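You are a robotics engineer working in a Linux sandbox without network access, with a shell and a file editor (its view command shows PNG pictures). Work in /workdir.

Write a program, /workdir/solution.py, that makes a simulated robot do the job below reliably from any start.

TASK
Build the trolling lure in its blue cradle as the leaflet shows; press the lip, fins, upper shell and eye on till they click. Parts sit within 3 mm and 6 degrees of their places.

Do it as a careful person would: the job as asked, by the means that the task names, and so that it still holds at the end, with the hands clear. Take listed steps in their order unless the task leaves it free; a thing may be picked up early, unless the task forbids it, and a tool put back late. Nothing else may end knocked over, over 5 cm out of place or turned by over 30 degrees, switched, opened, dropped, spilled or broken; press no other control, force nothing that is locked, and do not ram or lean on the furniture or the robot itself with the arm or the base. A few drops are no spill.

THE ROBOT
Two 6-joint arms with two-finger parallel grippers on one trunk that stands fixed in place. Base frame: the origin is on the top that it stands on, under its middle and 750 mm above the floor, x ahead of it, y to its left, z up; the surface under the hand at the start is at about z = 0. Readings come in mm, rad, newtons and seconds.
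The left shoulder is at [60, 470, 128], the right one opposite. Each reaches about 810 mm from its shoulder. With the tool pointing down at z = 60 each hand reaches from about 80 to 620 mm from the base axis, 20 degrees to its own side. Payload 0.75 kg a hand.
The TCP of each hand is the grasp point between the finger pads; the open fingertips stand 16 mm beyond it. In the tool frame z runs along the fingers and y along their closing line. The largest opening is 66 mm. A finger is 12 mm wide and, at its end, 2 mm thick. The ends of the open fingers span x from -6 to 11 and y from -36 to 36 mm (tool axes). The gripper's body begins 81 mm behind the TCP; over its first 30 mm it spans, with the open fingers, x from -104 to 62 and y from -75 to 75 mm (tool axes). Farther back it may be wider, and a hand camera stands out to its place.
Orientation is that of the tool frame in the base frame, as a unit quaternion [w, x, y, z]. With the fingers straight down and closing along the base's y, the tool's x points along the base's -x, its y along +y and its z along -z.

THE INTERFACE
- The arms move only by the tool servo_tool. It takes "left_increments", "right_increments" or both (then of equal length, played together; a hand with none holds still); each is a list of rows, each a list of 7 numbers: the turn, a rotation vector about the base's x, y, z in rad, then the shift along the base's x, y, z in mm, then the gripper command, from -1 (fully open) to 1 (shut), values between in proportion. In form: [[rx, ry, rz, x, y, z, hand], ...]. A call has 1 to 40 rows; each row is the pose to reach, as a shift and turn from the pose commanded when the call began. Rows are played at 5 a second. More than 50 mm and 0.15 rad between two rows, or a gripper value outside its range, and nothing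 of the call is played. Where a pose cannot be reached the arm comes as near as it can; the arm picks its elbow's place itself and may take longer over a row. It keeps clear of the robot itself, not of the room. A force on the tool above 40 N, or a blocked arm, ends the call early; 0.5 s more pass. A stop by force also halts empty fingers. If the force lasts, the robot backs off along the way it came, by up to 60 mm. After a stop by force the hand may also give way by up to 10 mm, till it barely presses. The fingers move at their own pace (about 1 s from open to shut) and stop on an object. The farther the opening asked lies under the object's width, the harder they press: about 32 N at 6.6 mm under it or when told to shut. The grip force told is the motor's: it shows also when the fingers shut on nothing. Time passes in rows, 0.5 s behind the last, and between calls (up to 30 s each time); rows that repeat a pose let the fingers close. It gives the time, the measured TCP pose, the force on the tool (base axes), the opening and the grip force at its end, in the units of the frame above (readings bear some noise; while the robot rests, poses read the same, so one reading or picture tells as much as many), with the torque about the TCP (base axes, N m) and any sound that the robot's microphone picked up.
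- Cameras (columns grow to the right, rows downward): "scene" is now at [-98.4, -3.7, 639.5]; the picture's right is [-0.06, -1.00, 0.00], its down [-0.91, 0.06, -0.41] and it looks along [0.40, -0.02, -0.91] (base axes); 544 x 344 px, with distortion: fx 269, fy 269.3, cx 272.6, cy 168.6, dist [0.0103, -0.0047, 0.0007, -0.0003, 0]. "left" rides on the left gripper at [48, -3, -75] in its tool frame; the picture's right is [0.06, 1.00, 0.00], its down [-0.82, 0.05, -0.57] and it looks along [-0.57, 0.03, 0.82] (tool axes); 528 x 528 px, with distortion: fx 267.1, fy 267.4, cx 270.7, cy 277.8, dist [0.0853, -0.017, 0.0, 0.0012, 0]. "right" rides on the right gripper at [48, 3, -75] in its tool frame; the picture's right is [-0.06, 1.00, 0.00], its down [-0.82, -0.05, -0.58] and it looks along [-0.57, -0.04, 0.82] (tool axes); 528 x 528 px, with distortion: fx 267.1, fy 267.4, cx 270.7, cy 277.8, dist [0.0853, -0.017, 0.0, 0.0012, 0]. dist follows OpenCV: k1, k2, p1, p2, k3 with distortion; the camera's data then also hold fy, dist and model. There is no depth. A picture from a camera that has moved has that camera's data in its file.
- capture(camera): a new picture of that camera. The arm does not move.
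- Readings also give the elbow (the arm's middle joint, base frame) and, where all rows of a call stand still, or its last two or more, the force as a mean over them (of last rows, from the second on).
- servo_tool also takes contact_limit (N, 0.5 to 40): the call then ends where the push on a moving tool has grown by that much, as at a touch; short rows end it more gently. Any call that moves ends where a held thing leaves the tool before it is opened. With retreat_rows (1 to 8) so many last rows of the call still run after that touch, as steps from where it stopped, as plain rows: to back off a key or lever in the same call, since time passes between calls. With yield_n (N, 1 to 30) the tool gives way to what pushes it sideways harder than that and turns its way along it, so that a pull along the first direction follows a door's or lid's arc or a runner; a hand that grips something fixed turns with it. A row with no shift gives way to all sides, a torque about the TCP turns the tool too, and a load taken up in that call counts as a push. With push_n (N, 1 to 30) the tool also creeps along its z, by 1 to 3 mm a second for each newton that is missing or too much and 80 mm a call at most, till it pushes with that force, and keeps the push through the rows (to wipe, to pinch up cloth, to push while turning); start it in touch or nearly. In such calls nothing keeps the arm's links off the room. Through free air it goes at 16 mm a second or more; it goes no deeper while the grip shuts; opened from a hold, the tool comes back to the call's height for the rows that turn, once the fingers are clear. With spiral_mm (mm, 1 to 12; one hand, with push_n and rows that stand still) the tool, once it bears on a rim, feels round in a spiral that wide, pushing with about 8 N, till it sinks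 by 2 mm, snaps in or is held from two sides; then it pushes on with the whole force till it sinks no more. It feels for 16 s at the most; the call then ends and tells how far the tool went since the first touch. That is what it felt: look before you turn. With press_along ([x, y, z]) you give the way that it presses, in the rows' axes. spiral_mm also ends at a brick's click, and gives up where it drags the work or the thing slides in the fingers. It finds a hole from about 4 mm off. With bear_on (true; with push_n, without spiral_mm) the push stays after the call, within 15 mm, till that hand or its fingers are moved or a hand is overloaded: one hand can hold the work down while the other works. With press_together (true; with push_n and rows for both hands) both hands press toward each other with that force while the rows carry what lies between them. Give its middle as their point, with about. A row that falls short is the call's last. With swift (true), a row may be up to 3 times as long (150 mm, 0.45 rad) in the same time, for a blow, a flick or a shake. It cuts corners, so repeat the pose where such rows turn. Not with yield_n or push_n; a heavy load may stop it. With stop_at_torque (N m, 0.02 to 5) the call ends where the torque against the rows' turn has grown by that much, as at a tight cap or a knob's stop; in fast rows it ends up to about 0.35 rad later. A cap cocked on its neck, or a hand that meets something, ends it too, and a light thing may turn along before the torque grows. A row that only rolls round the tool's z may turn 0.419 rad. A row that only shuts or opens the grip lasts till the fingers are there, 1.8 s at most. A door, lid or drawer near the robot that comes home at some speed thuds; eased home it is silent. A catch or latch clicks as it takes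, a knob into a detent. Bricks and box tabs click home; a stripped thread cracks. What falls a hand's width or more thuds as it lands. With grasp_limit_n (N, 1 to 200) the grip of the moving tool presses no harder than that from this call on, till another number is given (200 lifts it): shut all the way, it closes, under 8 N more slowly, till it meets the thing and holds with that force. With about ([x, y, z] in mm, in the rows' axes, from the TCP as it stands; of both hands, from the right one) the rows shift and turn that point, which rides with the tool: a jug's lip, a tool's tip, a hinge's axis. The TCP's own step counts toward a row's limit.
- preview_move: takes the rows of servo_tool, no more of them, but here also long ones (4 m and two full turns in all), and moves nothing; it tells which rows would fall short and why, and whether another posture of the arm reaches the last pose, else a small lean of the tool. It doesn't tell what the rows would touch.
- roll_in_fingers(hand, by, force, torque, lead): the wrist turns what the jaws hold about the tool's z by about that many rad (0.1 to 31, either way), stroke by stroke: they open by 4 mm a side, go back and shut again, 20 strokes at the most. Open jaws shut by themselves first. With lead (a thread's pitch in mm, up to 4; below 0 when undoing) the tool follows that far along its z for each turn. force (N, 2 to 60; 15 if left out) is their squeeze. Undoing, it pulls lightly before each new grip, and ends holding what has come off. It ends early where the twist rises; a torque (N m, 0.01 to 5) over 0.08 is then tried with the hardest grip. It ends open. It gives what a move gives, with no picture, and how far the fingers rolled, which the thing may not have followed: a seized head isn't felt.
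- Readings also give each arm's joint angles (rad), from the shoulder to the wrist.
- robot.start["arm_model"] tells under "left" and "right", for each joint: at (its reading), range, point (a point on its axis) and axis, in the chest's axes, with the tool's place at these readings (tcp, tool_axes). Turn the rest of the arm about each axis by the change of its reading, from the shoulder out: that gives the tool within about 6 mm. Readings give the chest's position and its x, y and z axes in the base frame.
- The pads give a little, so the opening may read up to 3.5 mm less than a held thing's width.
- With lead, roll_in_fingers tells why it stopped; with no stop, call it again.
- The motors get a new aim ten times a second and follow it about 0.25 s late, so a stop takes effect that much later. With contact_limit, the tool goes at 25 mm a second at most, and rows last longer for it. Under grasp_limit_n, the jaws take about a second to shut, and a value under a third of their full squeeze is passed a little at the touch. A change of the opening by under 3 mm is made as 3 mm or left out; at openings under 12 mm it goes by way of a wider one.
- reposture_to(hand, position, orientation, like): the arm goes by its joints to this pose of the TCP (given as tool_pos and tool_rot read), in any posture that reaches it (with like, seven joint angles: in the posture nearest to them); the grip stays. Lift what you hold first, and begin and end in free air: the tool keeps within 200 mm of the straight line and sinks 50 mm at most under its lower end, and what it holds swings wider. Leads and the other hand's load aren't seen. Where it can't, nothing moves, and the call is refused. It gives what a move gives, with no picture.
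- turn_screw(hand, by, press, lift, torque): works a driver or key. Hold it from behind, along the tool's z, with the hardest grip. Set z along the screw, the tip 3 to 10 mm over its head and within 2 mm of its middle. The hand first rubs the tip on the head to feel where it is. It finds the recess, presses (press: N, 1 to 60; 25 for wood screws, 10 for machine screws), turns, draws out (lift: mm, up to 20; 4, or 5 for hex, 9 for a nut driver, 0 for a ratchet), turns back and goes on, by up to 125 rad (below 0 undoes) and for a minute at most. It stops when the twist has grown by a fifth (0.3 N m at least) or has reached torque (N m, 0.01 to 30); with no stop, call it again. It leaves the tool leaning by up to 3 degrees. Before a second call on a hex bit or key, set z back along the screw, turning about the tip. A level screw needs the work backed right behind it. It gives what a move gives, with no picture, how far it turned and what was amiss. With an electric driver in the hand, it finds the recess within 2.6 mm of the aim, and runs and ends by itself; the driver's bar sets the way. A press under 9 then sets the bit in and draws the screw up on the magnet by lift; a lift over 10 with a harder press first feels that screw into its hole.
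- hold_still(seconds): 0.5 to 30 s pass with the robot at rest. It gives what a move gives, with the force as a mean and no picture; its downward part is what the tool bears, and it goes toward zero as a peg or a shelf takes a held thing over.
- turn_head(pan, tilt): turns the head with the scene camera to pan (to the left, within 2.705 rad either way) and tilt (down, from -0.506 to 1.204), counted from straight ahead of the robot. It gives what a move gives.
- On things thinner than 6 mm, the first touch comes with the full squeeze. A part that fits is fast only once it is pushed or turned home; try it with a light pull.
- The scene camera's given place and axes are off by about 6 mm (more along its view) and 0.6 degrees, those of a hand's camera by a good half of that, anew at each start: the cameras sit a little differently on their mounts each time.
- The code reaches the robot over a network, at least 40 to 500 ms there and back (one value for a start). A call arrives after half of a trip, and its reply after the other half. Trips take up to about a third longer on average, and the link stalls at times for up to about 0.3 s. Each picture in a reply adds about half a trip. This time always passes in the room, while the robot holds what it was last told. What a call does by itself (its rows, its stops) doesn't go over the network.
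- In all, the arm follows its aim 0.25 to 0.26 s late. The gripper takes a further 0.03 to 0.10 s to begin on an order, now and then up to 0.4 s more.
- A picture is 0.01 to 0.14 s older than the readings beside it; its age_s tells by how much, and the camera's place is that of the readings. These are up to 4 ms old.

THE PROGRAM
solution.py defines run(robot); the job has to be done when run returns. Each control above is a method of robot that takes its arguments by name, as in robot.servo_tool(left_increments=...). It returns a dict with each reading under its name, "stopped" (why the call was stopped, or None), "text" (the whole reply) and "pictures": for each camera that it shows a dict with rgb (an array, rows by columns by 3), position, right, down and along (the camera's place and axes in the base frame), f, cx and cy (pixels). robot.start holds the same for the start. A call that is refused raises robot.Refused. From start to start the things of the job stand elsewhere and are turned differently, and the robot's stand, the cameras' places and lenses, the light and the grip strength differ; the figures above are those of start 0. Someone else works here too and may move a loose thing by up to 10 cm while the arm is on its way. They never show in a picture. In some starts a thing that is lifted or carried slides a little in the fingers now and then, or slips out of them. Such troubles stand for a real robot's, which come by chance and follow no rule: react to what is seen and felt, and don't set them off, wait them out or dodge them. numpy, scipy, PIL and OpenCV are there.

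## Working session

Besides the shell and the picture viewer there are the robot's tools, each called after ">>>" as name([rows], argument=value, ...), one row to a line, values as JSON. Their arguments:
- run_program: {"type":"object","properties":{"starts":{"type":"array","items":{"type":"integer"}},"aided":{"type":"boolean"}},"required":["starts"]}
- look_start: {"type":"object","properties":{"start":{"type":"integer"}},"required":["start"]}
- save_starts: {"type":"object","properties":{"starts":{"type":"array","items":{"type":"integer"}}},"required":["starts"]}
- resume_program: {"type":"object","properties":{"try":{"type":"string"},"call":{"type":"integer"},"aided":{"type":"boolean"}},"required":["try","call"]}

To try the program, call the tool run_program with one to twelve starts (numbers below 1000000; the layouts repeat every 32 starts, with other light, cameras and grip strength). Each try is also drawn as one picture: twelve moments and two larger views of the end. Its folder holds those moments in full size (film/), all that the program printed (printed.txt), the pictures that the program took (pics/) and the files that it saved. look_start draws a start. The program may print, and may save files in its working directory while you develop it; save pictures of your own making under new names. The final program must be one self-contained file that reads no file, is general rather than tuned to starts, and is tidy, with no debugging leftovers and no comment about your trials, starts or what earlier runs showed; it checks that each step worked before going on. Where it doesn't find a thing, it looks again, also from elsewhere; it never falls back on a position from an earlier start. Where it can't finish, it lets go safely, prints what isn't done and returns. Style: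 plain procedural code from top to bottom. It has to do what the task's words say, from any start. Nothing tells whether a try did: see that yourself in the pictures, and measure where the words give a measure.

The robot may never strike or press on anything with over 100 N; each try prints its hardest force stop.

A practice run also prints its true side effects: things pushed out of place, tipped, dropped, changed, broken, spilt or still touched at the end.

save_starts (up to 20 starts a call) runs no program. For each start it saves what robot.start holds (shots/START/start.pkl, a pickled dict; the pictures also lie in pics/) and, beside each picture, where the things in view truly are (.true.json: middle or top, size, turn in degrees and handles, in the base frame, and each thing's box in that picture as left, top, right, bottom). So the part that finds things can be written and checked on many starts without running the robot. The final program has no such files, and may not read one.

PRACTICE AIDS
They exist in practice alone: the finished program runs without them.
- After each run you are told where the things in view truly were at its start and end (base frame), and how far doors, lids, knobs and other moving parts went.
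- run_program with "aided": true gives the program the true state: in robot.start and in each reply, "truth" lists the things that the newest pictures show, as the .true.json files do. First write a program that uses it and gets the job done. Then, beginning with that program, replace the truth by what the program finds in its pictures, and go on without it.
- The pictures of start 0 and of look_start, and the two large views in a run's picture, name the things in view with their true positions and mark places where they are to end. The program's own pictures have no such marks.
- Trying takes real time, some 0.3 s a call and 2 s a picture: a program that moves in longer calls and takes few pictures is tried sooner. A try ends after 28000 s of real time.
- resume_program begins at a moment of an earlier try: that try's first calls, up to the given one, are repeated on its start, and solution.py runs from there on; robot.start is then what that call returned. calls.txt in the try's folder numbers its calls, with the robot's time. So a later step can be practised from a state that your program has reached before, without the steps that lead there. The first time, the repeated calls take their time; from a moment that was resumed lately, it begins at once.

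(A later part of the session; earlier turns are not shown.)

```bash
cd /workdir; cat src/c_sight.py src/d_parts.py
```

```text
# ---------------------------------------------------------------- the kit's fixed parts

BRIGHT, DARK, LINE, EITHER = 1, -1, 0, 2      # what an edge has on its inner side
MAT_HALF, MAT_TOP = np.array([145.0, 310.0]), 10.0
# Flat tops as x, y, length along x, length along y, height.
PLATE = (-72, 3, 83.5, 245.5, 21.7)
HOLDERS = ([(-105, y, 23, 23, 16) for y in (270, 220)] + [(-53, y, 21, 21, 16) for y in (270, 220)]
           + [(8, y, 18.6, 18.6, 20.8) for y in (270, 220, 170)] + [(22, y, 17, 18, 20.3) for y in (100, 38, -24)]
           + [(28, -120.8, 14, 38, 21.8), (28, -150.8, 14, 14, 24), (28, -231.7, 12, 12, 20)]
           + [(x, y, 16, 16, 22.5) for x, y in ((-24, -260.7), (-75, -197.3), (-105, -262.6))]
           + [(x, y, 12, 12, 18) for x, y in ((-45, -257.6), (-55, -189.8), (-105, -237.7))])
POSTS = ([(-71, y, 12, 6, 41.5) for y in (111.5, -107.4)]
         + [(-72 + side * out, y, 7, 8, 40) for y, out in ((78, 26.1), (24, 30), (-36, 25.7), (-88, 17.3))
            for side in (-1, 1)])


def kit_edges():
    """Points on the kit's edges: place, outward direction, brighter side (0: a line), warm or cold."""
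    rows = []
    tops = ([(top, 1, 1) for top in HOLDERS] + [(top, 1, 0) for top in POSTS]
            + [(PLATE, 1, -1), ((0, 0, *2 * MAT_HALF, MAT_TOP), -1, 0)])
    for (x, y, *size, z), bright, warm in tops:
        for axis in (0, 1):
            length = size[1 - axis]
            for along in np.linspace(-1, 1, int(max(3, min(length / 3, length / 8 + 6)))) * (length / 2 - 1.8):
                for out in (np.eye(3)[axis], -np.eye(3)[axis]):
                    rows.append([*(x, y, z) + out * size[axis] / 2 + along * np.eye(3)[1 - axis], *out, bright, warm])
    for x in np.arange(-135, 140, 20):
        for y in np.arange(-290, 300, 20):
            if abs(x - PLATE[0]) > 50 or abs(y - PLATE[1]) > 135:
                rows += [[x, y + 10, MAT_TOP, 1, 0, 0, 0, 0], [x + 10, y, MAT_TOP, 0, 1, 0, 0, 0]]
    rows = np.array(rows)
    return rows[:, :3], rows[:, 3:6], rows[:, 6], rows[:, 7]


KIT_POINTS, KIT_OUTWARD, KIT_BRIGHT, KIT_WARM = kit_edges()


# ---------------------------------------------------------------- pictures

def picture_pose(picture):
    u, _, v = np.linalg.svd(np.array([picture['right'], picture['down'], picture['along']], float).T)
    return pose(picture['position'], u @ v)


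def make_view(picture, T):
    rgb = np.asarray(picture['rgb'])
    return {'rgb': rgb, 'pose': T, 'free': np.ones(rgb.shape[:2], np.uint8),
            'smooth': cv2.GaussianBlur(rgb.astype(np.uint16) * 64, (0, 0), 0.7),
            'focal': np.array([picture['f'], picture.get('fy', picture['f'])]),
            'centre': np.array([picture['cx'], picture['cy']]),
            'dist': np.array(picture.get('dist', [0.0] * 5), float)}


def project(view, points, T=None):
    seen = carry(inverse(view['pose'] if T is None else T), points)
    x, y = (seen[..., k] / np.maximum(seen[..., 2], 1.0) for k in (0, 1))
    r2 = np.minimum(x * x + y * y, 3.0)
    k1, k2, p1, p2, k3 = view['dist']
    radial = 1 + r2 * (k1 + r2 * (k2 + r2 * k3))
    return np.stack([x * radial + 2 * p1 * x * y + p2 * (r2 + 2 * x * x),
                     y * radial + 2 * p2 * x * y + p1 * (r2 + 2 * y * y)], -1) * view['focal'] + view['centre']


def rays(view, pixels):
    flat = (np.asarray(pixels, float).reshape(-1, 1, 2) - view['centre']) / view['focal']
    flat = cv2.undistortPoints(flat, np.eye(3), view['dist']).reshape(-1, 2)
    return unit(np.c_[flat, np.ones(len(flat))]) @ view['pose'][:3, :3].T


def on_level(view, pixels, height):
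    eye, along = view['pose'][:3, 3], rays(view, pixels)
    return eye + along * ((height - eye[2]) / np.minimum(along[:, 2], -1e-3))[:, None]


def sample(image, pixels, smooth=True):
    """The image at these pixels, and zero outside it."""
    flat = pixels.astype(np.float32).reshape(-1, 2)
    grid = np.resize(flat, (len(flat) // 1024 + 1, 1024, 2))
    values = cv2.remap(image, grid, None, cv2.INTER_LINEAR if smooth else cv2.INTER_NEAREST)
    return values.reshape(-1, *image.shape[2:])[:len(flat)].reshape(pixels.shape[:-1] + image.shape[2:])


def blot(mask, view, points, grow):
    """Clears the mask where the hull of these points shows."""
    points = points[carry(inverse(view['pose']), points)[:, 2] > 0]
    if len(points) > 2:
        hull = cv2.convexHull(np.clip(project(view, points), -3000, 3000).round().astype(np.int32))
        cv2.fillConvexPoly(mask, hull, 0)
        cv2.polylines(mask, [hull], True, 0, grow)


def without(view, parts, grow=3):
    """The view, less what these parts cover."""
    free = view['free'].copy()
    for part in parts:
        for piece in SHAPES[part['kind']][0]:
            blot(free, view, carry(part['pose'], piece), grow)
    return dict(view, free=free)


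def image_normals(view, points, along, outward):
    """Where edge points show, and the direction across the edge in the picture, pointing outward."""
    at, ahead, out = (project(view, points + step) for step in (0, 0.2 * along, 0.2 * outward))
    normal = unit((ahead - at)[:, ::-1] * [1, -1])
    return at, normal * np.where((normal * (out - at)).sum(1) < 0, -1, 1)[:, None]


def colours(view, pixels):
    return sample(view['smooth'], pixels) / np.float32(64)


def contrast(inside, outside, bright, tint):
    """How well the colours on two sides suit a kind of edge. Without a tint the strongest channel counts."""
    step = inside.max(-1) - outside.max(-1) if tint is None else (inside - outside) @ np.float32(tint)
    return np.where(bright == EITHER, np.sqrt(np.square(inside - outside).mean(-1)), step * bright)


def find_edges(view, at, normal, bright, reach, tint=None):
    """The nearest strong edges or lines across the given pixels, and how much each counts."""
    steps = np.arange(-reach - 2.5, reach + 2.51, 0.5)
    aside = normal[:, ::-1] * [1, -1] * np.where(bright == LINE, 4.0, 1.0)[:, None]
    profile = sum(colours(view, (at + k * aside)[:, None] + steps[:, None] * normal[:, None])
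                  for k in (-1, -0.5, 0, 0.5, 1)) / 5
    profile *= 60 / (profile.mean((1, 2), keepdims=True) + 12)
    value = profile.max(-1)
    strength = np.where(bright[:, None] == LINE, value[:, 4:-4] - (value[:, :-8] + value[:, 8:]) / 2,
                        contrast(profile[:, 2:-6], profile[:, 6:-2], bright[:, None], tint))
    before, here, after = strength[:, :-2], strength[:, 1:-1], strength[:, 2:]
    score = np.where((here >= before) & (here >= after), here, 0) * np.exp(-(steps[5:-5] / reach) ** 2)
    best = np.arange(len(at)), score.argmax(1)
    before, here, after = before[best], here[best], after[best]
    offset = steps[5:-5][best[1]] + np.clip((before - after) / np.minimum(before - 2 * here + after, -1e-6) / 4, -.5, .5)
    weight = np.where(bright == LINE, np.clip((here - 1) / 6, 0, 0.5) * (here < 25), np.clip((here - 4) / 15, 0, 1))
    return at + normal * offset[:, None], weight * (score[best] > 0)


def fit_camera(view, edges, expected, doubt, reaches):
    """Moves the view till the edges lie on those in its picture; tells how sure that is and the share found."""
    prior = np.linalg.inv(doubt)
    for reach in reaches:
        at, normal = image_normals(view, *edges[:3])
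        use = (sample(view['free'], at, False) > 0) & ((edges[3] != LINE) | (reach < 5))
        if use.sum() < 12:
            return np.zeros((6, 6)), 0.0, 0.0
        points, normal, bright = edges[0][use], normal[use], edges[3][use]
        found, weight = find_edges(view, at[use], normal, bright, reach)
        for _ in range(3):
            miss, J = slopes(lambda d: ((project(view, points, nudged(view['pose'], d)) - found) * normal).sum(-1),
                             np.zeros(6), POSE_NOISE / 10)
            W = weight / (1 + (4 * miss / reach) ** 2) ** 2 * 8 / reach
            H = J.T @ (J * W[:, None])
            view['pose'] = nudged(view['pose'], -np.linalg.solve(
                H + prior, J.T @ (W * miss) + prior @ gap(expected, view['pose'])))
    agree = (weight / (1 + (miss / 0.7) ** 2))[bright != LINE].sum()
    return H, agree, agree / max((bright != LINE).sum(), 1)


def rough_camera_poses(view, count=6):
    """Turns of the camera that bring the wooden and blue edges near those in the picture."""
    at, normal = image_normals(view, KIT_POINTS, np.cross(UP, KIT_OUTWARD), KIT_OUTWARD)
    use = (KIT_WARM != 0) & (np.abs(at - view['centre']).max(1) < 290)
    warmth = cv2.GaussianBlur(view['rgb'][..., 0].astype(np.float32) - view['rgb'][..., 2], (0, 0), 3)
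    rise = np.dstack([cv2.Sobel(warmth, cv2.CV_32F, *k) * view['free'] for k in ((1, 0), (0, 1))])
    J = slopes(lambda d: project(view, KIT_POINTS[use], view['pose'] @ pose(R=turn(d))), np.zeros(3), np.full(3, .01))[1]
    angles = np.radians(np.arange(-8.8, 8.9, 0.8))
    turns = np.stack(np.meshgrid(angles, angles, angles[1::2]), -1).reshape(-1, 3)
    fall = -(sample(rise, at[use] + np.einsum('nca,ka->knc', J, turns), False) * normal[use]).sum(-1)
    score = np.tanh(fall * KIT_WARM[use] / 25).sum(1)
    best = []
    for _ in range(count):
        best.append(turns[score.argmax()])
        score[np.abs(turns - best[-1]).max(1) < 0.03] = -np.inf
    return view['pose'] @ pose(R=turn(best))


def loosened(certainty):
    """The certainty of a camera's pose, allowing for what no model of the arm holds."""
    noise = np.diag(POSE_NOISE ** 2)
    return np.linalg.inv(np.linalg.inv(certainty + np.linalg.inv(noise) / 1e4) + noise)


def look(robot, hand):
    """A picture of the hand's camera with its true pose. Each one improves the arm's calibration."""
    arm = ARMS[hand]
    picture, q = robot.capture(camera=hand)['pictures'][hand], arm['q']
    expected = lens_pose(hand, q, arm['calibration'])
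    view = make_view(picture, expected)
    view['hand'], view['tool'] = hand, inverse(nudged(arm['mount'], arm['calibration'][15:21]))
    mask_fingers(view, arm['width'])
    for block in hand_blocks(ARMS[OTHER[hand]]['width']):
        blot(view['free'], view, carry(tool(OTHER[hand]), block), 5)
    free, view = view['free'], without(view, PARTS, 7)
    J = slopes(lambda c: gap(expected, lens_pose(hand, q, c)), arm['calibration'], CALIBRATION_SPREAD / 100)[1]
    doubt = J @ arm['doubt'] @ J.T + np.diag(POSE_NOISE ** 2)
    edges = KIT_POINTS, np.cross(UP, KIT_OUTWARD), KIT_OUTWARD, KIT_BRIGHT
    blur = np.sqrt(np.trace(doubt[:3, :3]) + np.trace(doubt[3:, 3:]) / expected[2, 3] ** 2) * view['focal'][0]
    fits = []
    for start in [expected] + (list(rough_camera_poses(view)) if blur > 6 else []):
        view['pose'] = start
        reaches = (12, 8, 5, 3, 2) if blur > 3 else (4, 3, 2)
        fits.append((*fit_camera(view, edges, expected, doubt, reaches), view['pose']))
    certainty, agree, view['share'], view['pose'] = max(fits, key=lambda fit: fit[1])
    if blur > 3 and (agree < 50 or view['share'] < 0.45):
        view['pose'] = expected
    elif agree > 15:
        arm['sightings'].append((q, view['pose'], loosened(certainty)))
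        calibrate(hand)
    return dict(view, free=free)


def mask_fingers(view, width):
    """Leaves out of the view's free part what the camera's own fingers hide, and the picture's rim."""
    view['free'][:6] = view['free'][-6:] = view['free'][:, :6] = view['free'][:, -6:] = 0
    for block in hand_blocks(width, [FINGER_BLOCKS[0], box((-28, 20), (6, 85), (-53, -80))])[:4]:
        blot(view['free'], dict(view, pose=inverse(view['tool'])), block,
             6 if ARMS[view['hand']]['mount certainty'].any() else 30)


FINGER_BLOCKS = [np.vstack([box((-5.3, 5.5), (0, 1), 0), box((-24, 16.5), (5, 24), -53)]),
                 box((-28, 20), (6, 40), (-53, -97))]
BODY_BLOCKS = [box((-35, 30), (-75, 75), (-97, -130)), box((-108, -35), (-52, 52), (-97, -135)),
               box((30, 62), (-25, 25), (-82, -120)), box((-45, 45), (-45, 45), (-130, -220))]


def hand_blocks(width, finger=FINGER_BLOCKS):
    return [(block + [0, width / 2, 0]) * [1, side, 1] for block in finger for side in (1, -1)] + BODY_BLOCKS


def finger_edges(width):
    """The fingers' outline as their own camera sees it."""
    rows = []
    for side in (1, -1):
        rows += [[5.5 + .207 * back, side * (width / 2 - .7 + .432 * back), -back, .207, side * .432, -1, 1, side, 0]
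                 for back in np.arange(3, 32, 2)]
        if width > 8:
            rows += [[-5.25 - .349 * back, side * (width / 2 + .098 * back), -back, -.349, 0, -1, 0, -side, 0]
                     for back in np.arange(2, 36, 3)]
            rows += [[x, side * width / 2, 0, 1, 0, 0, 0, -side, 0] for x in np.arange(-4, 4, 1.5)]
    rows = np.array(rows)
    return rows[:, :3], rows[:, 3:6], rows[:, 6:], -np.ones(len(rows))


def measure_fingers(view, hand):
    """Learns from a picture of the empty fingers where their camera sits; tells the share of them found."""
    arm = ARMS[hand]
    expected = inverse(view['tool'])
    doubt = arm['doubt'][15:21, 15:21] + np.diag(POSE_NOISE ** 2)
    view = dict(view, pose=expected, free=np.ones_like(view['free']))
    certainty, _, share = fit_camera(view, finger_edges(arm['width']), expected, doubt, (10, 6, 4, 3, 2))
    if share > 0.5:
        certainty = loosened(certainty)
        total = arm['mount certainty'] + certainty
        arm['mount error'] += np.linalg.solve(total, certainty @ (gap(arm['mount'], view['pose']) - arm['mount error']))
        arm['mount certainty'] = total
        calibrate(hand)
    return share


def find_mat(picture):
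    """The mat's pose in the base frame, from the blue cradle in a scene picture, or None."""
    view = make_view(picture, picture_pose(picture))
    xs, ys = np.arange(-50, 700, 2.0), np.arange(-500, 500, 2.0)
    ground = np.stack([*np.meshgrid(xs, ys, indexing='ij'), np.full((len(xs), len(ys)), PLATE[4])], -1)
    rgb = sample(view['rgb'], project(view, ground.reshape(-1, 3))).reshape(ground.shape).astype(np.float32)
    blue = cv2.GaussianBlur((rgb[..., 2] - rgb[..., 0]) / (rgb.sum(2) + 30), (0, 0), 1)
    blue -= np.median(blue[rgb.sum(2) > 0])
    fits = []
    for level in (0.06, 0.09, 0.12, 0.15):
        mask = cv2.morphologyEx((blue > level).astype(np.uint8), cv2.MORPH_CLOSE, np.ones((7, 7)))
        for outline in cv2.findContours(mask, cv2.RETR_EXTERNAL, cv2.CHAIN_APPROX_SIMPLE)[0]:
            (column, row), size, angle = cv2.minAreaRect(outline)
            fits.append((np.abs(2 * np.sort(size) - PLATE[2:4]).sum(), row, column, angle + 90 * (size[1] > size[0])))
    if not fits or min(fits)[0] > 35:
        return None
    _, row, column, angle = min(fits)
    yaw = -np.radians((angle + 90) % 180 - 90)
    return pose((xs[0] + 2 * row, ys[0] + 2 * column, 0), spin(2, yaw)) @ pose((-PLATE[0], -PLATE[1], 0))


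# ---------------------------------------------------------------- the parts
#
# A part is a union of convex pieces, given by their corners. The lure's frame lies in the middle of
# the face between its shells, with y toward the nose and x toward the back.

def prism(corners, half):
    return np.array([(x, y, z) for x, y in corners for z in (-half, half)], float)


def lathe(profile, count=20):
    """A body of revolution about z from (radius, height) pairs."""
    angle = np.arange(count) * 2 * np.pi / count
    grow = 2 / (1 + np.cos(np.pi / count))
    return np.vstack([np.c_[grow * r * np.cos(angle), grow * r * np.sin(angle), np.full(count, z)] for r, z in profile])


def circle(x, y, z, radius, bright):
    angle = np.arange(16) * np.pi / 8
    out = np.c_[np.cos(angle), np.sin(angle), 0 * angle]
    return np.c_[[x, y, z] + radius * out, out, np.full(16, bright)]


def border(corners, z, bright):
    """Edge points round a counter-clockwise polygon."""
    rows = []
    for a, b in zip(np.array(corners, float), np.roll(corners, -1, 0)):
        count = int(np.linalg.norm(b - a) / 4) + 1
        rows += [[*a + (b - a) * (k + 0.5) / count, z, *unit([b[1] - a[1], a[0] - b[0], 0]), bright]
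                 for k in range(count)]
    return np.array(rows)


SHELL_WIDTHS = [(-106.2, 11.1), (-79, 16.4), (-54, 20.7), (-29, 24.3), (-10, 26.1), (10, 26.9), (34, 27.4), (52, 26.8),
                (66, 25.6), (81, 22.3), (93, 17.9), (101, 12.8), (106.2, 8.3)]
SHELL_RIM = [(w, y) for y, w in SHELL_WIDTHS] + [(-w, y) for y, w in SHELL_WIDTHS[::-1]]


def on_dome(x, y):
    """The point of the upper shell's outside over (x, y)."""
    width = np.interp(y, *np.transpose(SHELL_WIDTHS))
    rise = np.maximum(1 - np.abs(x / (width - 0.6)) ** 2.8, 0) ** (1 / 2.8)
    return np.stack(np.broadcast_arrays(x, y, rise * (0.68 * width + 0.5)), -1)


ACROSS = np.outer((-1, 1), (1, .997, .98, .95, .9, .82, .72, .6, .45, .27, .1)).ravel()
DOME = np.vstack([on_dome((w - 0.6) * ACROSS, y) for y, w in SHELL_WIDTHS])


def stripe_marks():
    """The edges of the upper shell's black stripes."""
    rows = []
    for centre, width in ((-80.3, 9.8), (-57, 10), (-31.5, 10.1), (-4, 10.5), (23.5, 10.6), (48.9, 10.7)):
        x = np.interp(centre + 2, *np.transpose(SHELL_WIDTHS)) * np.array([-.72, -.6, -.2, 0, .3, .6])
        for side, bend in ((-1, (4.9, 3.7, .8, 0, -1.25, -3.2)), (1, (-1.4, -.9, -.1, 0, .15, .2))):
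            y = centre + side * width / 2 + np.array(bend)
            outward = side * unit(np.c_[-np.gradient(y, x), 1 + 0 * x, 0 * x])
            rows.append(np.c_[on_dome(x, y), outward, np.full(len(x), DARK)])
    return np.vstack(rows)


SEATS = {
    'lead': [pose((-10, 40, 0)), pose((-10, 16, 0))],
    'brass': [pose((-9, -8, 0)), pose((-7, -30, 0))],
    'ball': [pose((11, y, 0)) for y in (60, 34, 8)],
    'swivel': [pose((2, 90, 0)), pose((-11, 64, 0), spin(2, np.pi / 2)), pose((-5, -52, 0), spin(2, np.pi / 2))],
    'lip': [pose((-9, 83, 0), spin(2, np.radians(40)))],
    'belly fin': [pose((-5, -74, 0))], 'back fin': [pose((13, -24, 0))], 'tail fin': [pose((0, -95, 0))],
    'upper shell': [pose()], 'eye': [pose((6, 80, 16))]}
HOLES = {'lead': 6.7, 'brass': 5.7, 'ball': 7.0, 'belly fin': 4.7, 'back fin': 4.7, 'tail fin': 4.7}
PEG = lathe([(3.7, -6), (4.5, -5.2), (4.5, 5.2), (3.7, 6)])
LIP_PADDLE = [(7, 16.5), (15.8, 24.5), (17.4, 36), (17.2, 41), (15, 45.6), (11.5, 48.4), (7, 49.5)]
TAIL_HALF = [(0, -13.3), (4.6, -13.3), (18.3, -33.3), (18.9, -35.5), (17.8, -38.2), (14.8, -39.6), (0, -35.8)]
RED, GREEN, YELLOW, AMBER, GREY = (1, -1, 0), (-.8, 1.3, -.5), (.5, .5, -1), (1.2, -.6, -.6), (.33, .34, .33)
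# pieces; the mix of colours that sets the part off, and its side of the outline; edges on its top
SHAPES = {
    'lower shell': ([DOME * [1, 1, -1]], GREY, None, np.vstack(
        [border(SHELL_RIM, 0, BRIGHT)] + [circle(*T[:3, 3], r, DARK) for kind, r in HOLES.items() for T in SEATS[kind]]
        + [border(carry(T, box((-5.3, 5.3), (-6.4, 6.4), 0))[[0, 1, 3, 2], :2], 0, DARK) for T in SEATS['swivel']]
        + [border(carry(SEATS['lip'][0], box((-1.7, 1.7), (-.2, 13), 0))[[0, 1, 3, 2], :2], 0, DARK)])),
    'upper shell': ([DOME], YELLOW, BRIGHT, np.vstack([stripe_marks(), circle(6, 80, 16, 3.2, EITHER)])),
    'lead': ([lathe([(5.4, -11), (6.5, -9.9), (6.5, 9.9), (5.4, 11)])], GREY, EITHER,
             np.vstack([circle(0, 0, 11, 5.4, EITHER), circle(0, 0, 9.9, 6.5, EITHER)])),
    'brass': ([lathe([(4.5, -10), (5.5, -9), (5.5, 9), (4.5, 10)])], YELLOW, BRIGHT,
              np.vstack([circle(0, 0, 10, 4.5, EITHER), circle(0, 0, 9, 5.5, EITHER)])),
    'ball': ([lathe([(6.04 * np.sin(a), 6.04 * np.cos(a)) for a in np.linspace(0, np.pi, 11)])], GREY, EITHER, None),
    'swivel': ([lathe([(3.6, -6), (4.7, -4), (5, 0), (4.7, 4), (3.6, 6)]) @ spin(0, np.pi / 2),
                lathe([(1.2, 6), (1.2, 18)], 8) @ spin(0, np.pi / 2),
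                lathe([(5, -1), (5.7, -.7), (6, 0), (5.7, .7), (5, 1)]) + [0, 23, 0]], GREY, EITHER,
               circle(0, 23, 0, 4, EITHER)),
    'lip': ([box((-1.5, 1.5), (0, 17), (-7, 7)),
             np.array([(x, y, side * z) for z, y in LIP_PADDLE for side in (-1, 1) for x in (-1.5, 1.5)])],
            GREY, EITHER, None),
    'belly fin': ([PEG, box((-14.5, 0), (-4.5, 4.5), (-1.5, 1.5)),
                   prism([(-15.5, 7.2), (-11.3, -19.5), (-21.5, -21), (-23.5, -20.1), (-30.4, -8.5), (-30.8, -5.5),
                          (-29.4, -3.4)], 1.5)], RED, BRIGHT, None),
    'back fin': ([PEG, box((0, 14), (-4.5, 4.5), (-1.5, 1.5)),
                  prism([(14.9, 23.7), (30.5, 15.7), (32.5, 13.7), (33.2, 11), (25.3, -22.8), (23.7, -25.6), (21, -27),
                         (10.5, -29.9)], 1.5)], GREEN, BRIGHT, None),
    'tail fin': ([PEG, box((-4.5, 4.5), (-14, 0), (-1.5, 1.5)), prism(TAIL_HALF, 1.5),
                  prism(TAIL_HALF, 1.5) * [-1, 1, 1]], RED, BRIGHT, None),
    'eye': ([lathe([(6.4, 0), (7, 1), (7, 4.5), (6, 7), (4, 8.5), (0, 9.3)]), lathe([(3, -5), (3, 0)])],
            AMBER, BRIGHT, circle(0, 0, 8.8, 3.2, DARK))}


def under_face(view, points):
    """Which points the lower shell's face hides."""
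    eye, points = carry(inverse(view['face']), view['pose'][None, :3, 3]), carry(inverse(view['face']), points)
    x, y, _ = (points + (eye - points) * (points[:, 2] / (points[:, 2] - eye[:, 2]))[:, None]).T
    return (points[:, 2] < 0.5) & (np.abs(x) < np.interp(y, *np.transpose(SHELL_WIDTHS), left=0, right=0))


def silhouette(kind, view, T):
    """Points of the part on its outline in a view, with their pixels, outward normals and kinds of edge."""
    pieces, _, bright, marks = SHAPES[kind]
    points, at, normal, hulls, owner = [], [], [], [], []
    for number, piece in enumerate(pieces if bright else []):
        pixels = project(view, carry(T, piece))
        order = cv2.convexHull(pixels.astype(np.float32), returnPoints=False).ravel()
        order = np.append(order, order[0])
        sides = np.diff(pixels[order], axis=0)
        length = np.r_[0, np.cumsum(np.linalg.norm(sides, axis=1))]
        count = int(np.clip(length[-1] / 3, 12, 120))
        walk = np.interp((np.arange(count) + 0.5) / count * length[-1], length, np.arange(len(length)))
        side, share = walk.astype(int), (walk % 1)[:, None]
        outward = unit(sides[:, ::-1] * [1, -1])
        points.append(piece[order[side]] * (1 - share) + piece[order[side + 1]] * share)
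        normal.append(outward[side])
        owner.append(np.full(count, number))
        hulls.append((outward, (outward * pixels[order[:-1]]).sum(1)))
    rows = np.zeros((0, 8))
    if bright:
        points, normal, owner = np.vstack(points), np.vstack(normal), np.concatenate(owner)
        at = project(view, carry(T, points))
        shown = np.all([((at + 1.5 * normal) @ outward.T - level).max(1) > 0 for outward, level in hulls], axis=0)
        rows = np.c_[points, at, normal, np.full(len(at), bright)][shown]
    if marks is not None and unit(view['pose'][:3, 3] - T[:3, 3]) @ T[:3, 2] > 0.25:
        outward = marks[:, 3:6] @ T[:3, :3].T
        at, normal = image_normals(view, carry(T, marks[:, :3]), np.cross(T[:3, 2], outward), outward)
        rows = np.vstack([rows, np.c_[marks[:, :3], at, normal, marks[:, 6]]])
    rows = rows[sample(view['free'], rows[:, 3:5], False) > 0]
    if 'face' in view:
        rows = rows[~under_face(view, carry(T, rows[:, :3]))]
    return rows[:, :3], rows[:, 3:5], rows[:, 5:7], rows[:, 7]


def fit_part(kind, views, T, spread, reaches=(6, 4, 3, 2, 2), expected=None):
    """The part's pose that best fits its edges in the views, and the share of them that was found.

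    spread tells how far it may be from the expected pose: about and along the mat's axes, or as a covariance."""
    expected = T if expected is None else expected
    prior = np.linalg.inv(np.diag(np.square(spread)) if np.ndim(spread) == 1 else spread)
    share = 0.0
    for reach in reaches:
        terms = []
        for view in views:
            points, at, normal, bright = silhouette(kind, view, T)
            if len(points) > 3:
                terms.append((view, points, normal, *find_edges(view, at, normal, bright, reach, SHAPES[kind][1])))
        if not terms:
            return T, 0.0
        weight = np.concatenate([term[4] for term in terms])
        for _ in range(2):
            miss, J = slopes(lambda d: np.hstack([
                ((project(view, carry(displaced(T, d), points)) - found) * normal).sum(-1)
                for view, points, normal, found, _ in terms]), np.zeros(6), POSE_NOISE / 10)
            W = weight / (1 + (3 * miss / reach) ** 2) ** 2 * 4 / reach ** 2
            T = displaced(T, -np.linalg.solve(J.T @ (J * W[:, None]) + prior,
                                              J.T @ (W * miss) + prior @ displacement(expected, T)))
        share = (weight / (1 + (miss / 0.9) ** 2)).mean()
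    return T, share
```

```bash
cd /workdir; cat src/e_room.py src/f_finding.py
```

```text
# ---------------------------------------------------------------- keeping clear

MAP_CORNER, MAP_SIZE = np.array([-450, -700]), (950, 1400)
RIBS = [(-72, y, 2 * out + 7, 8, 40) for y, out in ((78, 26.1), (24, 30), (-36, 25.7), (-88, 17.3))]
STANDS = [(100, 197, 64, 8, 27), (100, 68, 56, 8, 27), (100, -70, 68, 8, 20), (100, -190, 68, 8, 20)]
LEAFLET_HALF = 210
BODY = np.vstack([box(np.linspace(-35, 30, 4), np.linspace(-75, 75, 7), (-97, -130)),
                  box(np.linspace(-108, -50, 4), (-30, 0, 30), (-97, -135)), box(-72, (-52, 52), -97),
                  box((40, 62), (-25, 0, 25), (-82, -120)), box((-50, 50), (-50, 50), -200)])
WORLD = {}
PARTS = []


def surface_points(piece, spacing=1.0):
    """Points spread over a convex piece."""
    points = []
    for corners in piece[ConvexHull(piece).simplices]:
        steps = np.linspace(0, 1, int(np.ptp(corners, axis=0).max() / spacing) + 2)
        a, b = (grid.ravel() for grid in np.meshgrid(steps, steps))
        points.append(np.c_[a, b, 1 - a - b][a + b < 1.001] @ corners)
    points = np.vstack(points)
    return points[np.unique((points / spacing).round(), axis=0, return_index=True)[1]]


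CLOUDS = {kind: np.vstack([surface_points(piece, 0.8) for piece in shape[0]]) for kind, shape in SHAPES.items()}
FINGER_CLOUD, BODY_CLOUD = (np.vstack([surface_points(block, 10) for block in blocks])
                            for blocks in (FINGER_BLOCKS, BODY_BLOCKS))


def cells(points):
    index = np.clip((points[..., :2] - MAP_CORNER).round().astype(int), 0, np.array(MAP_SIZE) - 1)
    return index[..., 0], index[..., 1]


def map_room(base, leaflet=pose((160, 0, 0)), half=290):
    """The heights of all that is fixed: the kit, the leaflet, the feet of the arms and of the camera's post."""
    x, y = np.meshgrid(*[np.arange(n) + c for n, c in zip(MAP_SIZE, MAP_CORNER)], indexing='ij')
    ground = np.zeros(MAP_SIZE, np.float32)
    for a, b, length, width, top in [(0, 0, *2 * MAT_HALF, MAT_TOP), PLATE] + HOLDERS + STANDS + RIBS + POSTS:
        ground[(abs(x - a) <= length / 2) & (abs(y - b) <= width / 2)] = top
    table = np.dstack([x, y, 0 * x])
    x, y, _ = np.moveaxis(carry(inverse(leaflet), table), -1, 0)
    walls = np.clip(1.9 * x, 0, 270) * (abs(y) < half) * (x < 200)
    x, y, _ = np.moveaxis(carry(inverse(base), table), -1, 0)
    post = np.clip(2.5 * (40 - x), 0, 600) * (abs(y) < 36)
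    walls = np.max([walls, post, 12 * (np.hypot(x + 6, y) < 54)], axis=0)
    for arm in ARMS.values():
        away = np.hypot(x - arm['shoulder'][0], y - arm['shoulder'][1])
        walls = np.maximum(walls, np.select([away < 80, away < 120], [200, 30]))
    WORLD['ground'], WORLD['walls'] = ground, walls.astype(np.float32)


def height_map(without=()):
    heights = np.maximum(WORLD['ground'], WORLD['walls'])
    for part in PARTS:
        if part['pose'] is not None and not any(part is other for other in without):
            points = carry(part['pose'], CLOUDS[part['kind']])
            np.maximum.at(heights, cells(points), points[:, 2])
    return heights


def widened(heights, by):
    return cv2.dilate(heights, cv2.getStructuringElement(cv2.MORPH_ELLIPSE, (2 * by + 1, 2 * by + 1)))


def finger_points(width, backs=(0, 2, 4, 7, 10, 14, 19, 25, 32, 41, 53, 75)):
    return np.vstack([box(np.linspace(-5.2 - .35 * back, 5.4 + .2 * back, 5),
                          np.outer((-1, 1), width / 2 + np.array([.1 * back, .5 + .28 * back, 1 + .45 * back])), -back)
                      for back in backs])


def clearance(heights, T, points):
    """How high the lowest of the points that ride with T stays over the map."""
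    points = carry(T, points)
    return (points[..., 2] - heights[cells(points)]).min(-1)


def held_parts():
    return [part for part in PARTS if part['hand']]


def hand_points(hand):
    """The hand with what it holds."""
    points = [BODY, finger_points(ARMS[hand]['width'], (0, 10, 25, 50))]
    return np.vstack(points + [carry(part['in hand'], CLOUDS[part['kind']][::40]) for part in PARTS if part['hand'] == hand])


def hand_cloud(width):
    return np.vstack([(FINGER_CLOUD + [0, width / 2, 0]) * [1, side, 1] for side in (1, -1)] + [BODY_CLOUD])


def arm_cloud(hand, T):
    """Points all over the hand and along the forearm, with the tool at T."""
    q = joints_for(hand, T)
    arm = ARMS[hand]
    elbow = arm['shoulder'] + arm['links'][0] * (spin(2, q[0]) @ spin(1, q[1]))[:, 2]
    forearm = np.linspace(carry(arm['base'], elbow[None])[0], T[:3, 3] - 180 * T[:3, 2], 16)
    return np.vstack([carry(T, hand_cloud(arm['width'])), (forearm[:, None] + box(*[(-25, 25)] * 3)).reshape(-1, 3)])


def distance_to(cloud, points):
    return cKDTree(cloud).query(points, distance_upper_bound=100)[0]


def follow(robot, hand, goal, pace=40.0):
    """Goes to these joint angles evenly."""
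    arm = ARMS[hand]
    while True:
        aim = arm['q'] + arm['slack']
        end = goal + np.clip(arm['slack'] + 3 * (goal - arm['q']), -FRICTION_BAND, FRICTION_BAND)
        path = forward(hand, np.linspace(aim, end, 21))
        steps = np.abs(displacement(path[:-1], path[1:])).reshape(-1, 2, 3)
        count = int(25 * (np.linalg.norm(steps, axis=2) / [0.14, pace]).max()) + 2
        share = np.arange(1, count + 1) / count
        share = (share - 0.25 * np.sin(2 * np.pi * share) / (2 * np.pi))[:38, None]
        reply = play(robot, hand, forward(hand, aim + share * (end - aim)), 2)
        if reply['stopped'] or count <= 38:
            return reply


def raised(hand, T, by):
    return np.clip(joints_for(hand, shifted(T, by * UP)), JOINT_LOW, JOINT_HIGH)


def route(hand, T):
    """Joint angles by which the hand gets to T over all that stands between, and whether the other arm leaves room."""
    heights, points, start = widened(height_map(held_parts()), 12), hand_points(hand), tool(hand)
    for level in np.arange(0, 240, 15):
        ups = [max(level - end[2, 3], 0) for end in (start, T)]
        ends = [raised(hand, end, up) for end, up in zip((start, T), ups)]
        way = true_pose(hand, np.linspace(*ends, 60), ARMS[hand]['calibration'])
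        off_ends = np.minimum(*[np.linalg.norm(displacement(way, way[k]) * ([100] * 3 + [1] * 3), axis=1) for k in (0, -1)])
        if (clearance(heights, way, points) > np.minimum(8 + off_ends / 3, 22)).all():
            break
    other = arm_cloud(OTHER[hand], tool(OTHER[hand]))
    room = min(distance_to(other, arm_cloud(hand, on)).min() for on in [*way[5::6], T])
    return ends[:1] * int(ups[0] > 0) + ends[1:] + [raised(hand, T, 0)] * int(ups[1] > 0), room > 28


def travel(robot, hand, T, ask_way=True):
    """Takes the hand to T; tells whether nothing stopped it."""
    stops, free = route(hand, T)
    if ask_way and not free:
        park(robot, OTHER[hand])
    return not any(follow(robot, hand, q)['stopped'] for q in stops)


def tool_turns(leans):
    """Directions of the tool: straight down and leaning by these degrees to all sides, at all turns about itself."""
    angles = np.radians(np.arange(0, 360, 15))
    leaning = np.vstack([turn(np.radians(lean) * np.c_[np.cos(angles), np.sin(angles), 0 * angles][::2 if lean else 24])
                         for lean in leans])
    return (leaning[:, None] @ spin(2, angles) @ DOWN).reshape(-1, 3, 3)


def effort(hand, T):
    """How unwelcome a pose is to the arm: out of reach, near its limits or leaning."""
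    room, stretch = joint_room(hand, T), np.maximum(1.1 - joints_for(hand, T)[..., 2], 0)
    return np.where(room > 0, 3 * np.maximum(0.15 - room, 0) / 0.15 + 2 * stretch + 5 * (1 + T[..., 2, 2]), np.inf)


def way_to(hand, T):
    return np.abs(joints_for(hand, T) - ARMS[hand]['q']) @ [1, 1, 1, .5, .5, .25]


VIEW_TURNS = tool_turns((0, 15, 30, 45))


def viewpoint(hand, place, distance, along=-UP):
    """A pose from which the hand's camera sees a place clear of its fingers, as nearly along a direction as it can."""
    ray = unit([-0.17, 0, 1])
    T = pose(place, VIEW_TURNS) @ pose(-distance * ray - ARMS[hand]['mount'][:3, 3])
    cost = effort(hand, T) + way_to(hand, T) + 3 * np.linalg.norm(VIEW_TURNS @ ray - unit(along), axis=1)
    cost[clearance(widened(height_map(held_parts()), 12), T, hand_points(hand)) < 15] = np.inf
    return T[cost.argmin()] if np.isfinite(cost.min()) else None


WATCH_RAYS = unit([(-0.08, 0, 1), (-0.08, 0.4, 1), (-0.08, -0.4, 1), (-0.45, 0, 1), (-0.85, 0, 1)])


def watch(robot, hand, place, facing=(0, 0, 0)):
    """Brings a hand to where its camera sees, from the side, what the other one does at a place."""
    other, mount = tool(OTHER[hand]), ARMS[hand]['mount']
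    ARMS[hand]['grip'] = -1.0
    cloud, heights = arm_cloud(OTHER[hand], other), widened(height_map(held_parts()), 12)
    T = np.vstack([[tool(hand)]] + [pose(place, VIEW_TURNS) @ pose(-distance * ray - mount[:3, 3])
                                    for distance in (150, 175, 205, 240, 280) for ray in WATCH_RAYS])
    sight = place - (T @ mount)[:, :3, 3]
    distance, toward = np.linalg.norm(sight, axis=1), unit(sight)
    crossing = toward @ unit(place - (other @ ARMS[OTHER[hand]]['mount'])[:3, 3])
    cost = (distance / 45 + 4 * crossing ** 2 + 5 * np.abs(toward[:, 2] + 0.62) - 3 * np.abs(toward @ facing)
            + 0.4 * way_to(hand, T) + 15 * np.maximum(0.25 - joint_room(hand, T), 0))
    cost[joint_room(hand, T) < 0.08] = np.inf
    cost[0] += -0.8 if ARMS[hand]['width'] > 60 and (WATCH_RAYS @ (toward[0] @ T[0, :3, :3])).max() > 0.985 else np.inf
    points = np.vstack([BODY, finger_points(66, (0, 25, 50))])
    order = cost.argsort()[:min(np.isfinite(cost).sum(), 4000)]
    order = order[clearance(heights, T[order], points) > 14]
    order = order[(distance_to(cloud, carry(T[order], points)).min(1) > 42) | (order == 0)]
    line = place - toward[order, None] * np.arange(25, 150, 8)[:, None]
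    cost = (cost[order] + 0.4 * np.maximum(14 - distance_to(cloud, line).min(1), 0)
            + 9 * (line[..., 2] < heights[cells(line)]).any(1))
    for best in order[cost.argsort()][:240:4]:
        if best == 0 or route(hand, T[best])[1]:
            trace('watch', hand, int(best), int(distance[best]), toward[best], crossing[best])
            return best == 0 or travel(robot, hand, T[best], False)
    trace('watch none')
    return False


def park(robot, hand):
    side = 1 if hand == 'left' else -1
    T = ARMS[hand]['base'] @ pose((270, side * 370, 175), spin(2, -side * 0.45) @ DOWN)
    if np.linalg.norm(tool(hand)[:3, 3] - T[:3, 3]) > 30:
        travel(robot, hand, T, False)


# ---------------------------------------------------------------- finding the parts

# The colours a kind may have, against the mat's grey: log red over green, and log yellow over blue.
HUES = {'belly fin': (.7, 3, .1, 1.05), 'tail fin': (.6, 1.6, .6, 2.5), 'back fin': (-3, -.35, -.2, .8),
        'brass': (-.1, .55, .7, 3), 'eye': (-.1, .55, .7, 3), 'lead': (-.2, .2, -.3, .3), 'ball': (-.2, .25, -.2, .45),
        'swivel': (-.2, .25, -.3, .4), 'lip': (-.3, .15, -.35, .3), 'lower shell': (-.15, .3, -.1, .6),
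        'upper shell': (-.6, 1.2, .8, 4)}
YAWS = spin(2, np.radians(np.arange(0, 360, 15)))
FLIP, ON_SIDE = spin(0, np.pi), spin(1, np.pi / 2)


def on_peg(toward):
    """A fin lies on its peg and on its blade's edge, with either face up."""
    tipped = [turn(0.17 * np.cross(UP, face @ unit(toward))) @ face for face in (np.eye(3), FLIP)]
    return np.vstack([YAWS @ R for R in tipped])


RESTING = {'ball': YAWS[:1], 'lead': np.vstack([YAWS[:1], YAWS[:12] @ ON_SIDE]),
           'brass': np.vstack([YAWS[:1], YAWS[:12] @ ON_SIDE]), 'swivel': YAWS @ spin(0, -0.12),
           'eye': np.vstack([YAWS[:1], [FLIP], YAWS[::2] @ spin(1, 0.75), YAWS[::2] @ spin(1, 2.0)]),
           'lip': np.vstack([YAWS @ ON_SIDE, YAWS]), 'tail fin': on_peg((0, -1, 0))[:24],
           'belly fin': on_peg((-1, -.3, 0)), 'back fin': on_peg((1, 0, 0)),
           'lower shell': np.vstack([YAWS, YAWS @ FLIP]), 'upper shell': np.vstack([YAWS, YAWS @ FLIP])}
# Where the kit's holders take the parts.
HOMES = {'lower shell': [pose((100, 129, 34))], 'upper shell': [pose((100, -140, 20))],
         'lead': [pose((-105, y, 21)) for y in (270, 220)], 'brass': [pose((-53, y, 20)) for y in (270, 220)],
         'ball': [pose((8, y, 24)) for y in (270, 220, 170)],
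         'swivel': [pose((22, y, 23), spin(2, np.pi)) for y in (100, 38, -24)],
         'lip': [pose((28, -157.8, 31))], 'eye': [pose((28, -231.7, 20))]}
SURE = {'lower shell': .45, 'upper shell': .42, 'lead': .36, 'brass': .3, 'ball': .3, 'swivel': .45, 'lip': .42,
        'belly fin': .45, 'back fin': .45, 'tail fin': .45, 'eye': .42}
MIDDLES = {kind: (cloud.min(0) + cloud.max(0)) / 2 for kind, cloud in CLOUDS.items()}
RADII = {kind: np.linalg.norm(cloud - MIDDLES[kind], axis=1).max() for kind, cloud in CLOUDS.items()}


def middle(kind, T):
    return carry(T, MIDDLES[kind][None])[..., 0, :]


def learn_grey(hand, views):
    spots = box(np.arange(-5, 60, 10), np.arange(-300, 300, 10), MAT_TOP)
    found = [colours(view, project(view, spots))[in_sight(view, spots)] for view in views]
    ARMS[hand]['grey'] = np.median(np.log(np.vstack(found) + 6), axis=0)


def in_sight(view, points):
    ahead = unit(points - view['pose'][:3, 3]) @ view['pose'][:3, 2] > 0.55
    return ahead & (sample(view['free'], project(view, points), False) > 0)


def has_hue(kind, view, rgb):
    red, green, blue = np.moveaxis(np.log(rgb + np.float32(6)) - ARMS[view['hand']]['grey'].astype(np.float32), -1, 0)
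    low, high, dull, vivid = HUES[kind]
    return (low < red - green) & (red - green < high) & (dull < (red + green) / 2 - blue) & ((red + green) / 2 - blue < vivid)


def kit_blocks():
    """The kit's fixed things, and the rims of the mat and the cradle, as small blocks."""
    tops = [(*top, MAT_TOP) for top in HOLDERS + STANDS + RIBS + POSTS]
    for x, y, length, width, top, bottom in ((*PLATE, MAT_TOP), (0, 0, *2 * MAT_HALF, MAT_TOP, 0)):
        for side in (-.5, .5):
            for k in np.arange(-.45, .5, .1):
                tops += [(x + side * length, y + k * width, 0, width / 10, top, bottom),
                         (x + k * length, y + side * width, length / 10, 0, top, bottom)]
    return [box((x - a / 2, x + a / 2), (y - b / 2, y + b / 2), heights) for x, y, a, b, *heights in tops]


KIT_BLOCKS = kit_blocks()


def floor_at(places):
    on_plate = (np.abs(places[..., :2] - PLATE[:2]) < np.array(PLATE[2:4]) / 2).all(-1)
    return np.where(on_plate, PLATE[4], MAT_TOP * (np.abs(places[..., :2]) < MAT_HALF).all(-1))


def unexplained(views, kinds, known, spots):
    """For each kind a map over the spots, of its colour or, if it is grey, of edges that nothing known explains."""
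    sums, weights = dict.fromkeys(kinds, 0), 0
    for view in views:
        free = without(view, known, 10)['free']
        for block in KIT_BLOCKS:
            blot(free, view, block, 7)
        plain = cv2.morphologyEx(view['smooth'], cv2.MORPH_OPEN, np.ones((3, 3)))
        plain = cv2.GaussianBlur(np.log(plain / np.float32(64) + 12), (0, 0), 0.8)
        edges = np.sqrt((cv2.Sobel(plain, cv2.CV_32F, 1, 0) ** 2 + cv2.Sobel(plain, cv2.CV_32F, 0, 1) ** 2).mean(2)) / 8
        pixels = project(view, spots)
        weight = in_sight(dict(view, free=free), spots) * np.minimum(
            150 / np.linalg.norm(spots - view['pose'][:3, 3], axis=-1), 1) ** 2
        weights = weights + weight
        for kind in kinds:
            sums[kind] = sums[kind] + weight * (np.clip((sample(edges, pixels) - .015) / .05, 0, 1)
                                                if HUES[kind][0] < 0 < HUES[kind][1] and HUES[kind][2] < 0
                                                else has_hue(kind, view, colours(view, pixels)))
    blurs = {kind: max(RADII[kind] / 6, 2.2) for kind in kinds}
    return {kind: cv2.GaussianBlur(sums[kind], (0, 0), blur) / (cv2.GaussianBlur(weights, (0, 0), blur) + 0.1)
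            for kind, blur in blurs.items()}


def best_views(views, place, count=4):
    """The nearest views that show a place, from differing sides."""
    around = place + box((-7, 7), (-7, 7), (0,))
    showing = [view for view in views if in_sight(view, around).sum() >= 3]
    chosen = []
    for view in sorted(showing, key=lambda view: np.linalg.norm(view['pose'][:3, 3] - place)):
        if all(np.linalg.norm(view['pose'][:3, 3] - other['pose'][:3, 3]) > 15 for other in chosen):
            chosen.append(view)
    return chosen[:count]


def slide_over(kind, views, T, shifts):
    """The best of these shifts of a pose, by the edges under its outline, and its score."""
    total, count = 0, 10
    for view in views:
        _, at, normal, bright = silhouette(kind, view, T)
        every = len(at) // 30 + 1
        at, normal, bright = at[::every], normal[::every], bright[::every]
        moved = at + (project(view, middle(kind, T) + shifts) - project(view, middle(kind, T)[None]))[:, None]
        if len(at):
            apart = 1.5 + RADII[kind] / 20
            inside, outside = colours(view, moved - apart * normal), colours(view, moved + apart * normal)
            step = contrast(inside, outside, bright, SHAPES[kind][1]) * 60 / ((inside + outside).mean(-1) / 2 + 12)
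            total, count = total + np.clip(step / 20, -0.3, 1).sum(1), count + len(at)
    return (total.max() / count, shifted(T, shifts[total.argmax()])) if count > 10 else (0.0, T)


def likeness(kind, views, T):
    """The share of the part's body that shows the part's colour."""
    body = carry(T, MIDDLES[kind] + 0.8 * (CLOUDS[kind][::len(CLOUDS[kind]) // 100] - MIDDLES[kind]))
    return np.concatenate([has_hue(kind, view, colours(view, project(view, body))[in_sight(view, body)])
                           for view in views] + [[0]]).mean()


def shine(views, place):
    """How much a highlight stands out on a ball at this place, from 0 to 1."""
    inner = place + box(*[np.linspace(-2.8, 2.8, 7)] * 3)
    ratios = [0.0]
    for view in views:
        ray = unit(place - view['pose'][:3, 3])
        across = unit(np.cross(ray, (1, 0, 0)))
        rim = place + lathe([(5, 0)]) @ np.array([across, np.cross(ray, across), ray])
        values = [colours(view, project(view, points)).min(-1) + 12 for points in (inner, rim)]
        ratios.append(np.percentile(values[0], 99) / max(np.percentile(values[0], 65), np.percentile(values[1], 80)))
    return np.clip((np.mean(ratios[1:] or ratios) - 1.1) / 0.5, 0, 1)


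def tried_at(kind, views, place):
    """The poses in which a part of this kind might lie at a place."""
    size = RADII[kind]
    reach = np.linspace(-1, 1, 7) * max(size / 3, 5.4)
    shifts = box(reach, reach, (0, 6, 12) if 'fin' in kind else (0,))
    tries = []
    for R in RESTING[kind]:
        T = pose(place - R @ MIDDLES[kind], R)
        T[2, 3] = floor_at(place) - (CLOUDS[kind] @ R[2]).min()
        tries.append(slide_over(kind, views, T, shifts))
    tries.sort(key=lambda tried: -tried[0])
    return [T for score, T in tries[:4 if size > 20 else 2] if score > 0.2]


def settled(kind, views, T):
    """A part fitted from a rough pose, with a score for how well the pictures bear it out."""
    turning = 0.3 if RADII[kind] > 15 else 0.1
    T, share = fit_part(kind, views, T, [turning] * 3 + [6] * 3, (8, 6, 4, 3, 2) if RADII[kind] > 15 else (4, 3, 2, 2))
    if kind == 'ball':
        share = np.sqrt(min(share, 0.5) * shine(views, T[:3, 3]))
    sunk = (floor_at(carry(T, CLOUDS[kind])) - carry(T, CLOUDS[kind])[:, 2]).max()
    score = share * min(likeness(kind, views, T) / 0.4, 1) * (-16 < sunk < 4 or kind == 'swivel' or 'shell' in kind)
    return {'kind': kind, 'pose': T, 'score': score, 'hand': None, 'seat': None}


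def candidates(views, kinds, known, around, radius):
    xs, ys = (np.arange(c - r, c + r, 2.0) for c, r in zip(around, radius))
    spots = np.stack([*np.meshgrid(xs, ys, indexing='ij'), np.zeros((len(xs), len(ys)))], -1)
    spots[..., 2] = floor_at(spots) + 8
    open_table = cv2.dilate(WORLD['walls'][cells(spots)], np.ones((7, 7))) == 0
    found = []
    for kind, level in unexplained(views, kinds, known, spots).items():
        level = (level * open_table).astype(np.float32)
        peaks = np.argwhere((level == cv2.dilate(level, np.ones((5, 5)))) & (level > 0.12))
        peaks = peaks[np.argsort(-level[tuple(peaks.T)])][:(25 if RADII[kind] < 15 else 4)]
        for place in spots[tuple(peaks.T)]:
            near = best_views(views, place)
            found += [settled(kind, near, T) for T in tried_at(kind, near, place)]
    return found


def apart(part, other):
    """Whether two parts can both be where they are said to be."""
    inner = [carry(one['pose'], MIDDLES[one['kind']] + 0.7 * (CLOUDS[one['kind']][::8] - MIDDLES[one['kind']]))[:, :2]
             for one in (part, other)]
    return cKDTree(inner[0]).query(inner[1])[0].min() > 1.5


def missing():
    return {kind: count for kind in SHAPES
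            if (count := len(SEATS.get(kind, [0])) - sum(part['kind'] == kind for part in PARTS)) > 0}


def accept(found, least):
    for part in sorted(found, key=lambda part: -part['score']):
        if part['score'] > least * SURE[part['kind']] and part['kind'] in missing() and all(
                apart(part, other) for other in PARTS if other['hand'] is None):
            PARTS.append(part)


def find_parts(views, around=(0, 0), radius=(250, 480)):
    """Adds to the known parts those of the missing ones that these views show."""
    accept([settled(kind, best_views(views, middle(kind, T)), T) for kind in missing() for T in HOMES.get(kind, [])
            if (np.abs(T[:2, 3] - around) < radius).all()], 1.4)
    for kinds in (('lower shell', 'upper shell'), ('tail fin', 'belly fin', 'back fin', 'eye', 'brass'),
                  ('ball', 'lead'), ('lip', 'swivel')):
        kinds = [kind for kind in kinds if kind in missing()]
        if kinds:
            accept(candidates(views, kinds, PARTS, around, radius), 1.0)


def find_leaflet(views):
    """The pose of the middle of the leaflet's lower edge, or None."""
    xs, ys = np.arange(130, 220.0), np.arange(-360, 360.0)
    spots = np.stack([*np.meshgrid(xs, ys, indexing='ij'), np.zeros((len(xs), len(ys)))], -1)
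    rise, weight = 0, 0.1
    for view in views:
        seen = in_sight(view, spots)
        value = np.log(colours(view, project(view, spots)).mean(-1) + 12)
        step = np.roll(value, -5, 0) - np.roll(value, 1, 0)
        rise, weight = rise + seen * np.clip(step / 0.3, -1, 1), weight + seen
    along = np.r_[np.arange(-206, 207, 4), np.outer((-1, 1), np.arange(216, 260, 4)).ravel()]
    tries = box(np.arange(154, 190), np.arange(-90, 91, 3), np.radians(np.arange(-4, 4.1, 0.5)))
    points = np.dstack([tries[:, 1:2] + along - ys[0], tries[:, :1] - tries[:, 2:] * along - xs[0]])
    score = (sample((rise / weight).astype(np.float32), points) * np.sign(LEAFLET_HALF - np.abs(along))).mean(1)
    x, y, yaw = tries[score.argmax()]
    return pose((x, y, 0), spin(2, yaw)) if score.max() > 0.3 else None
```

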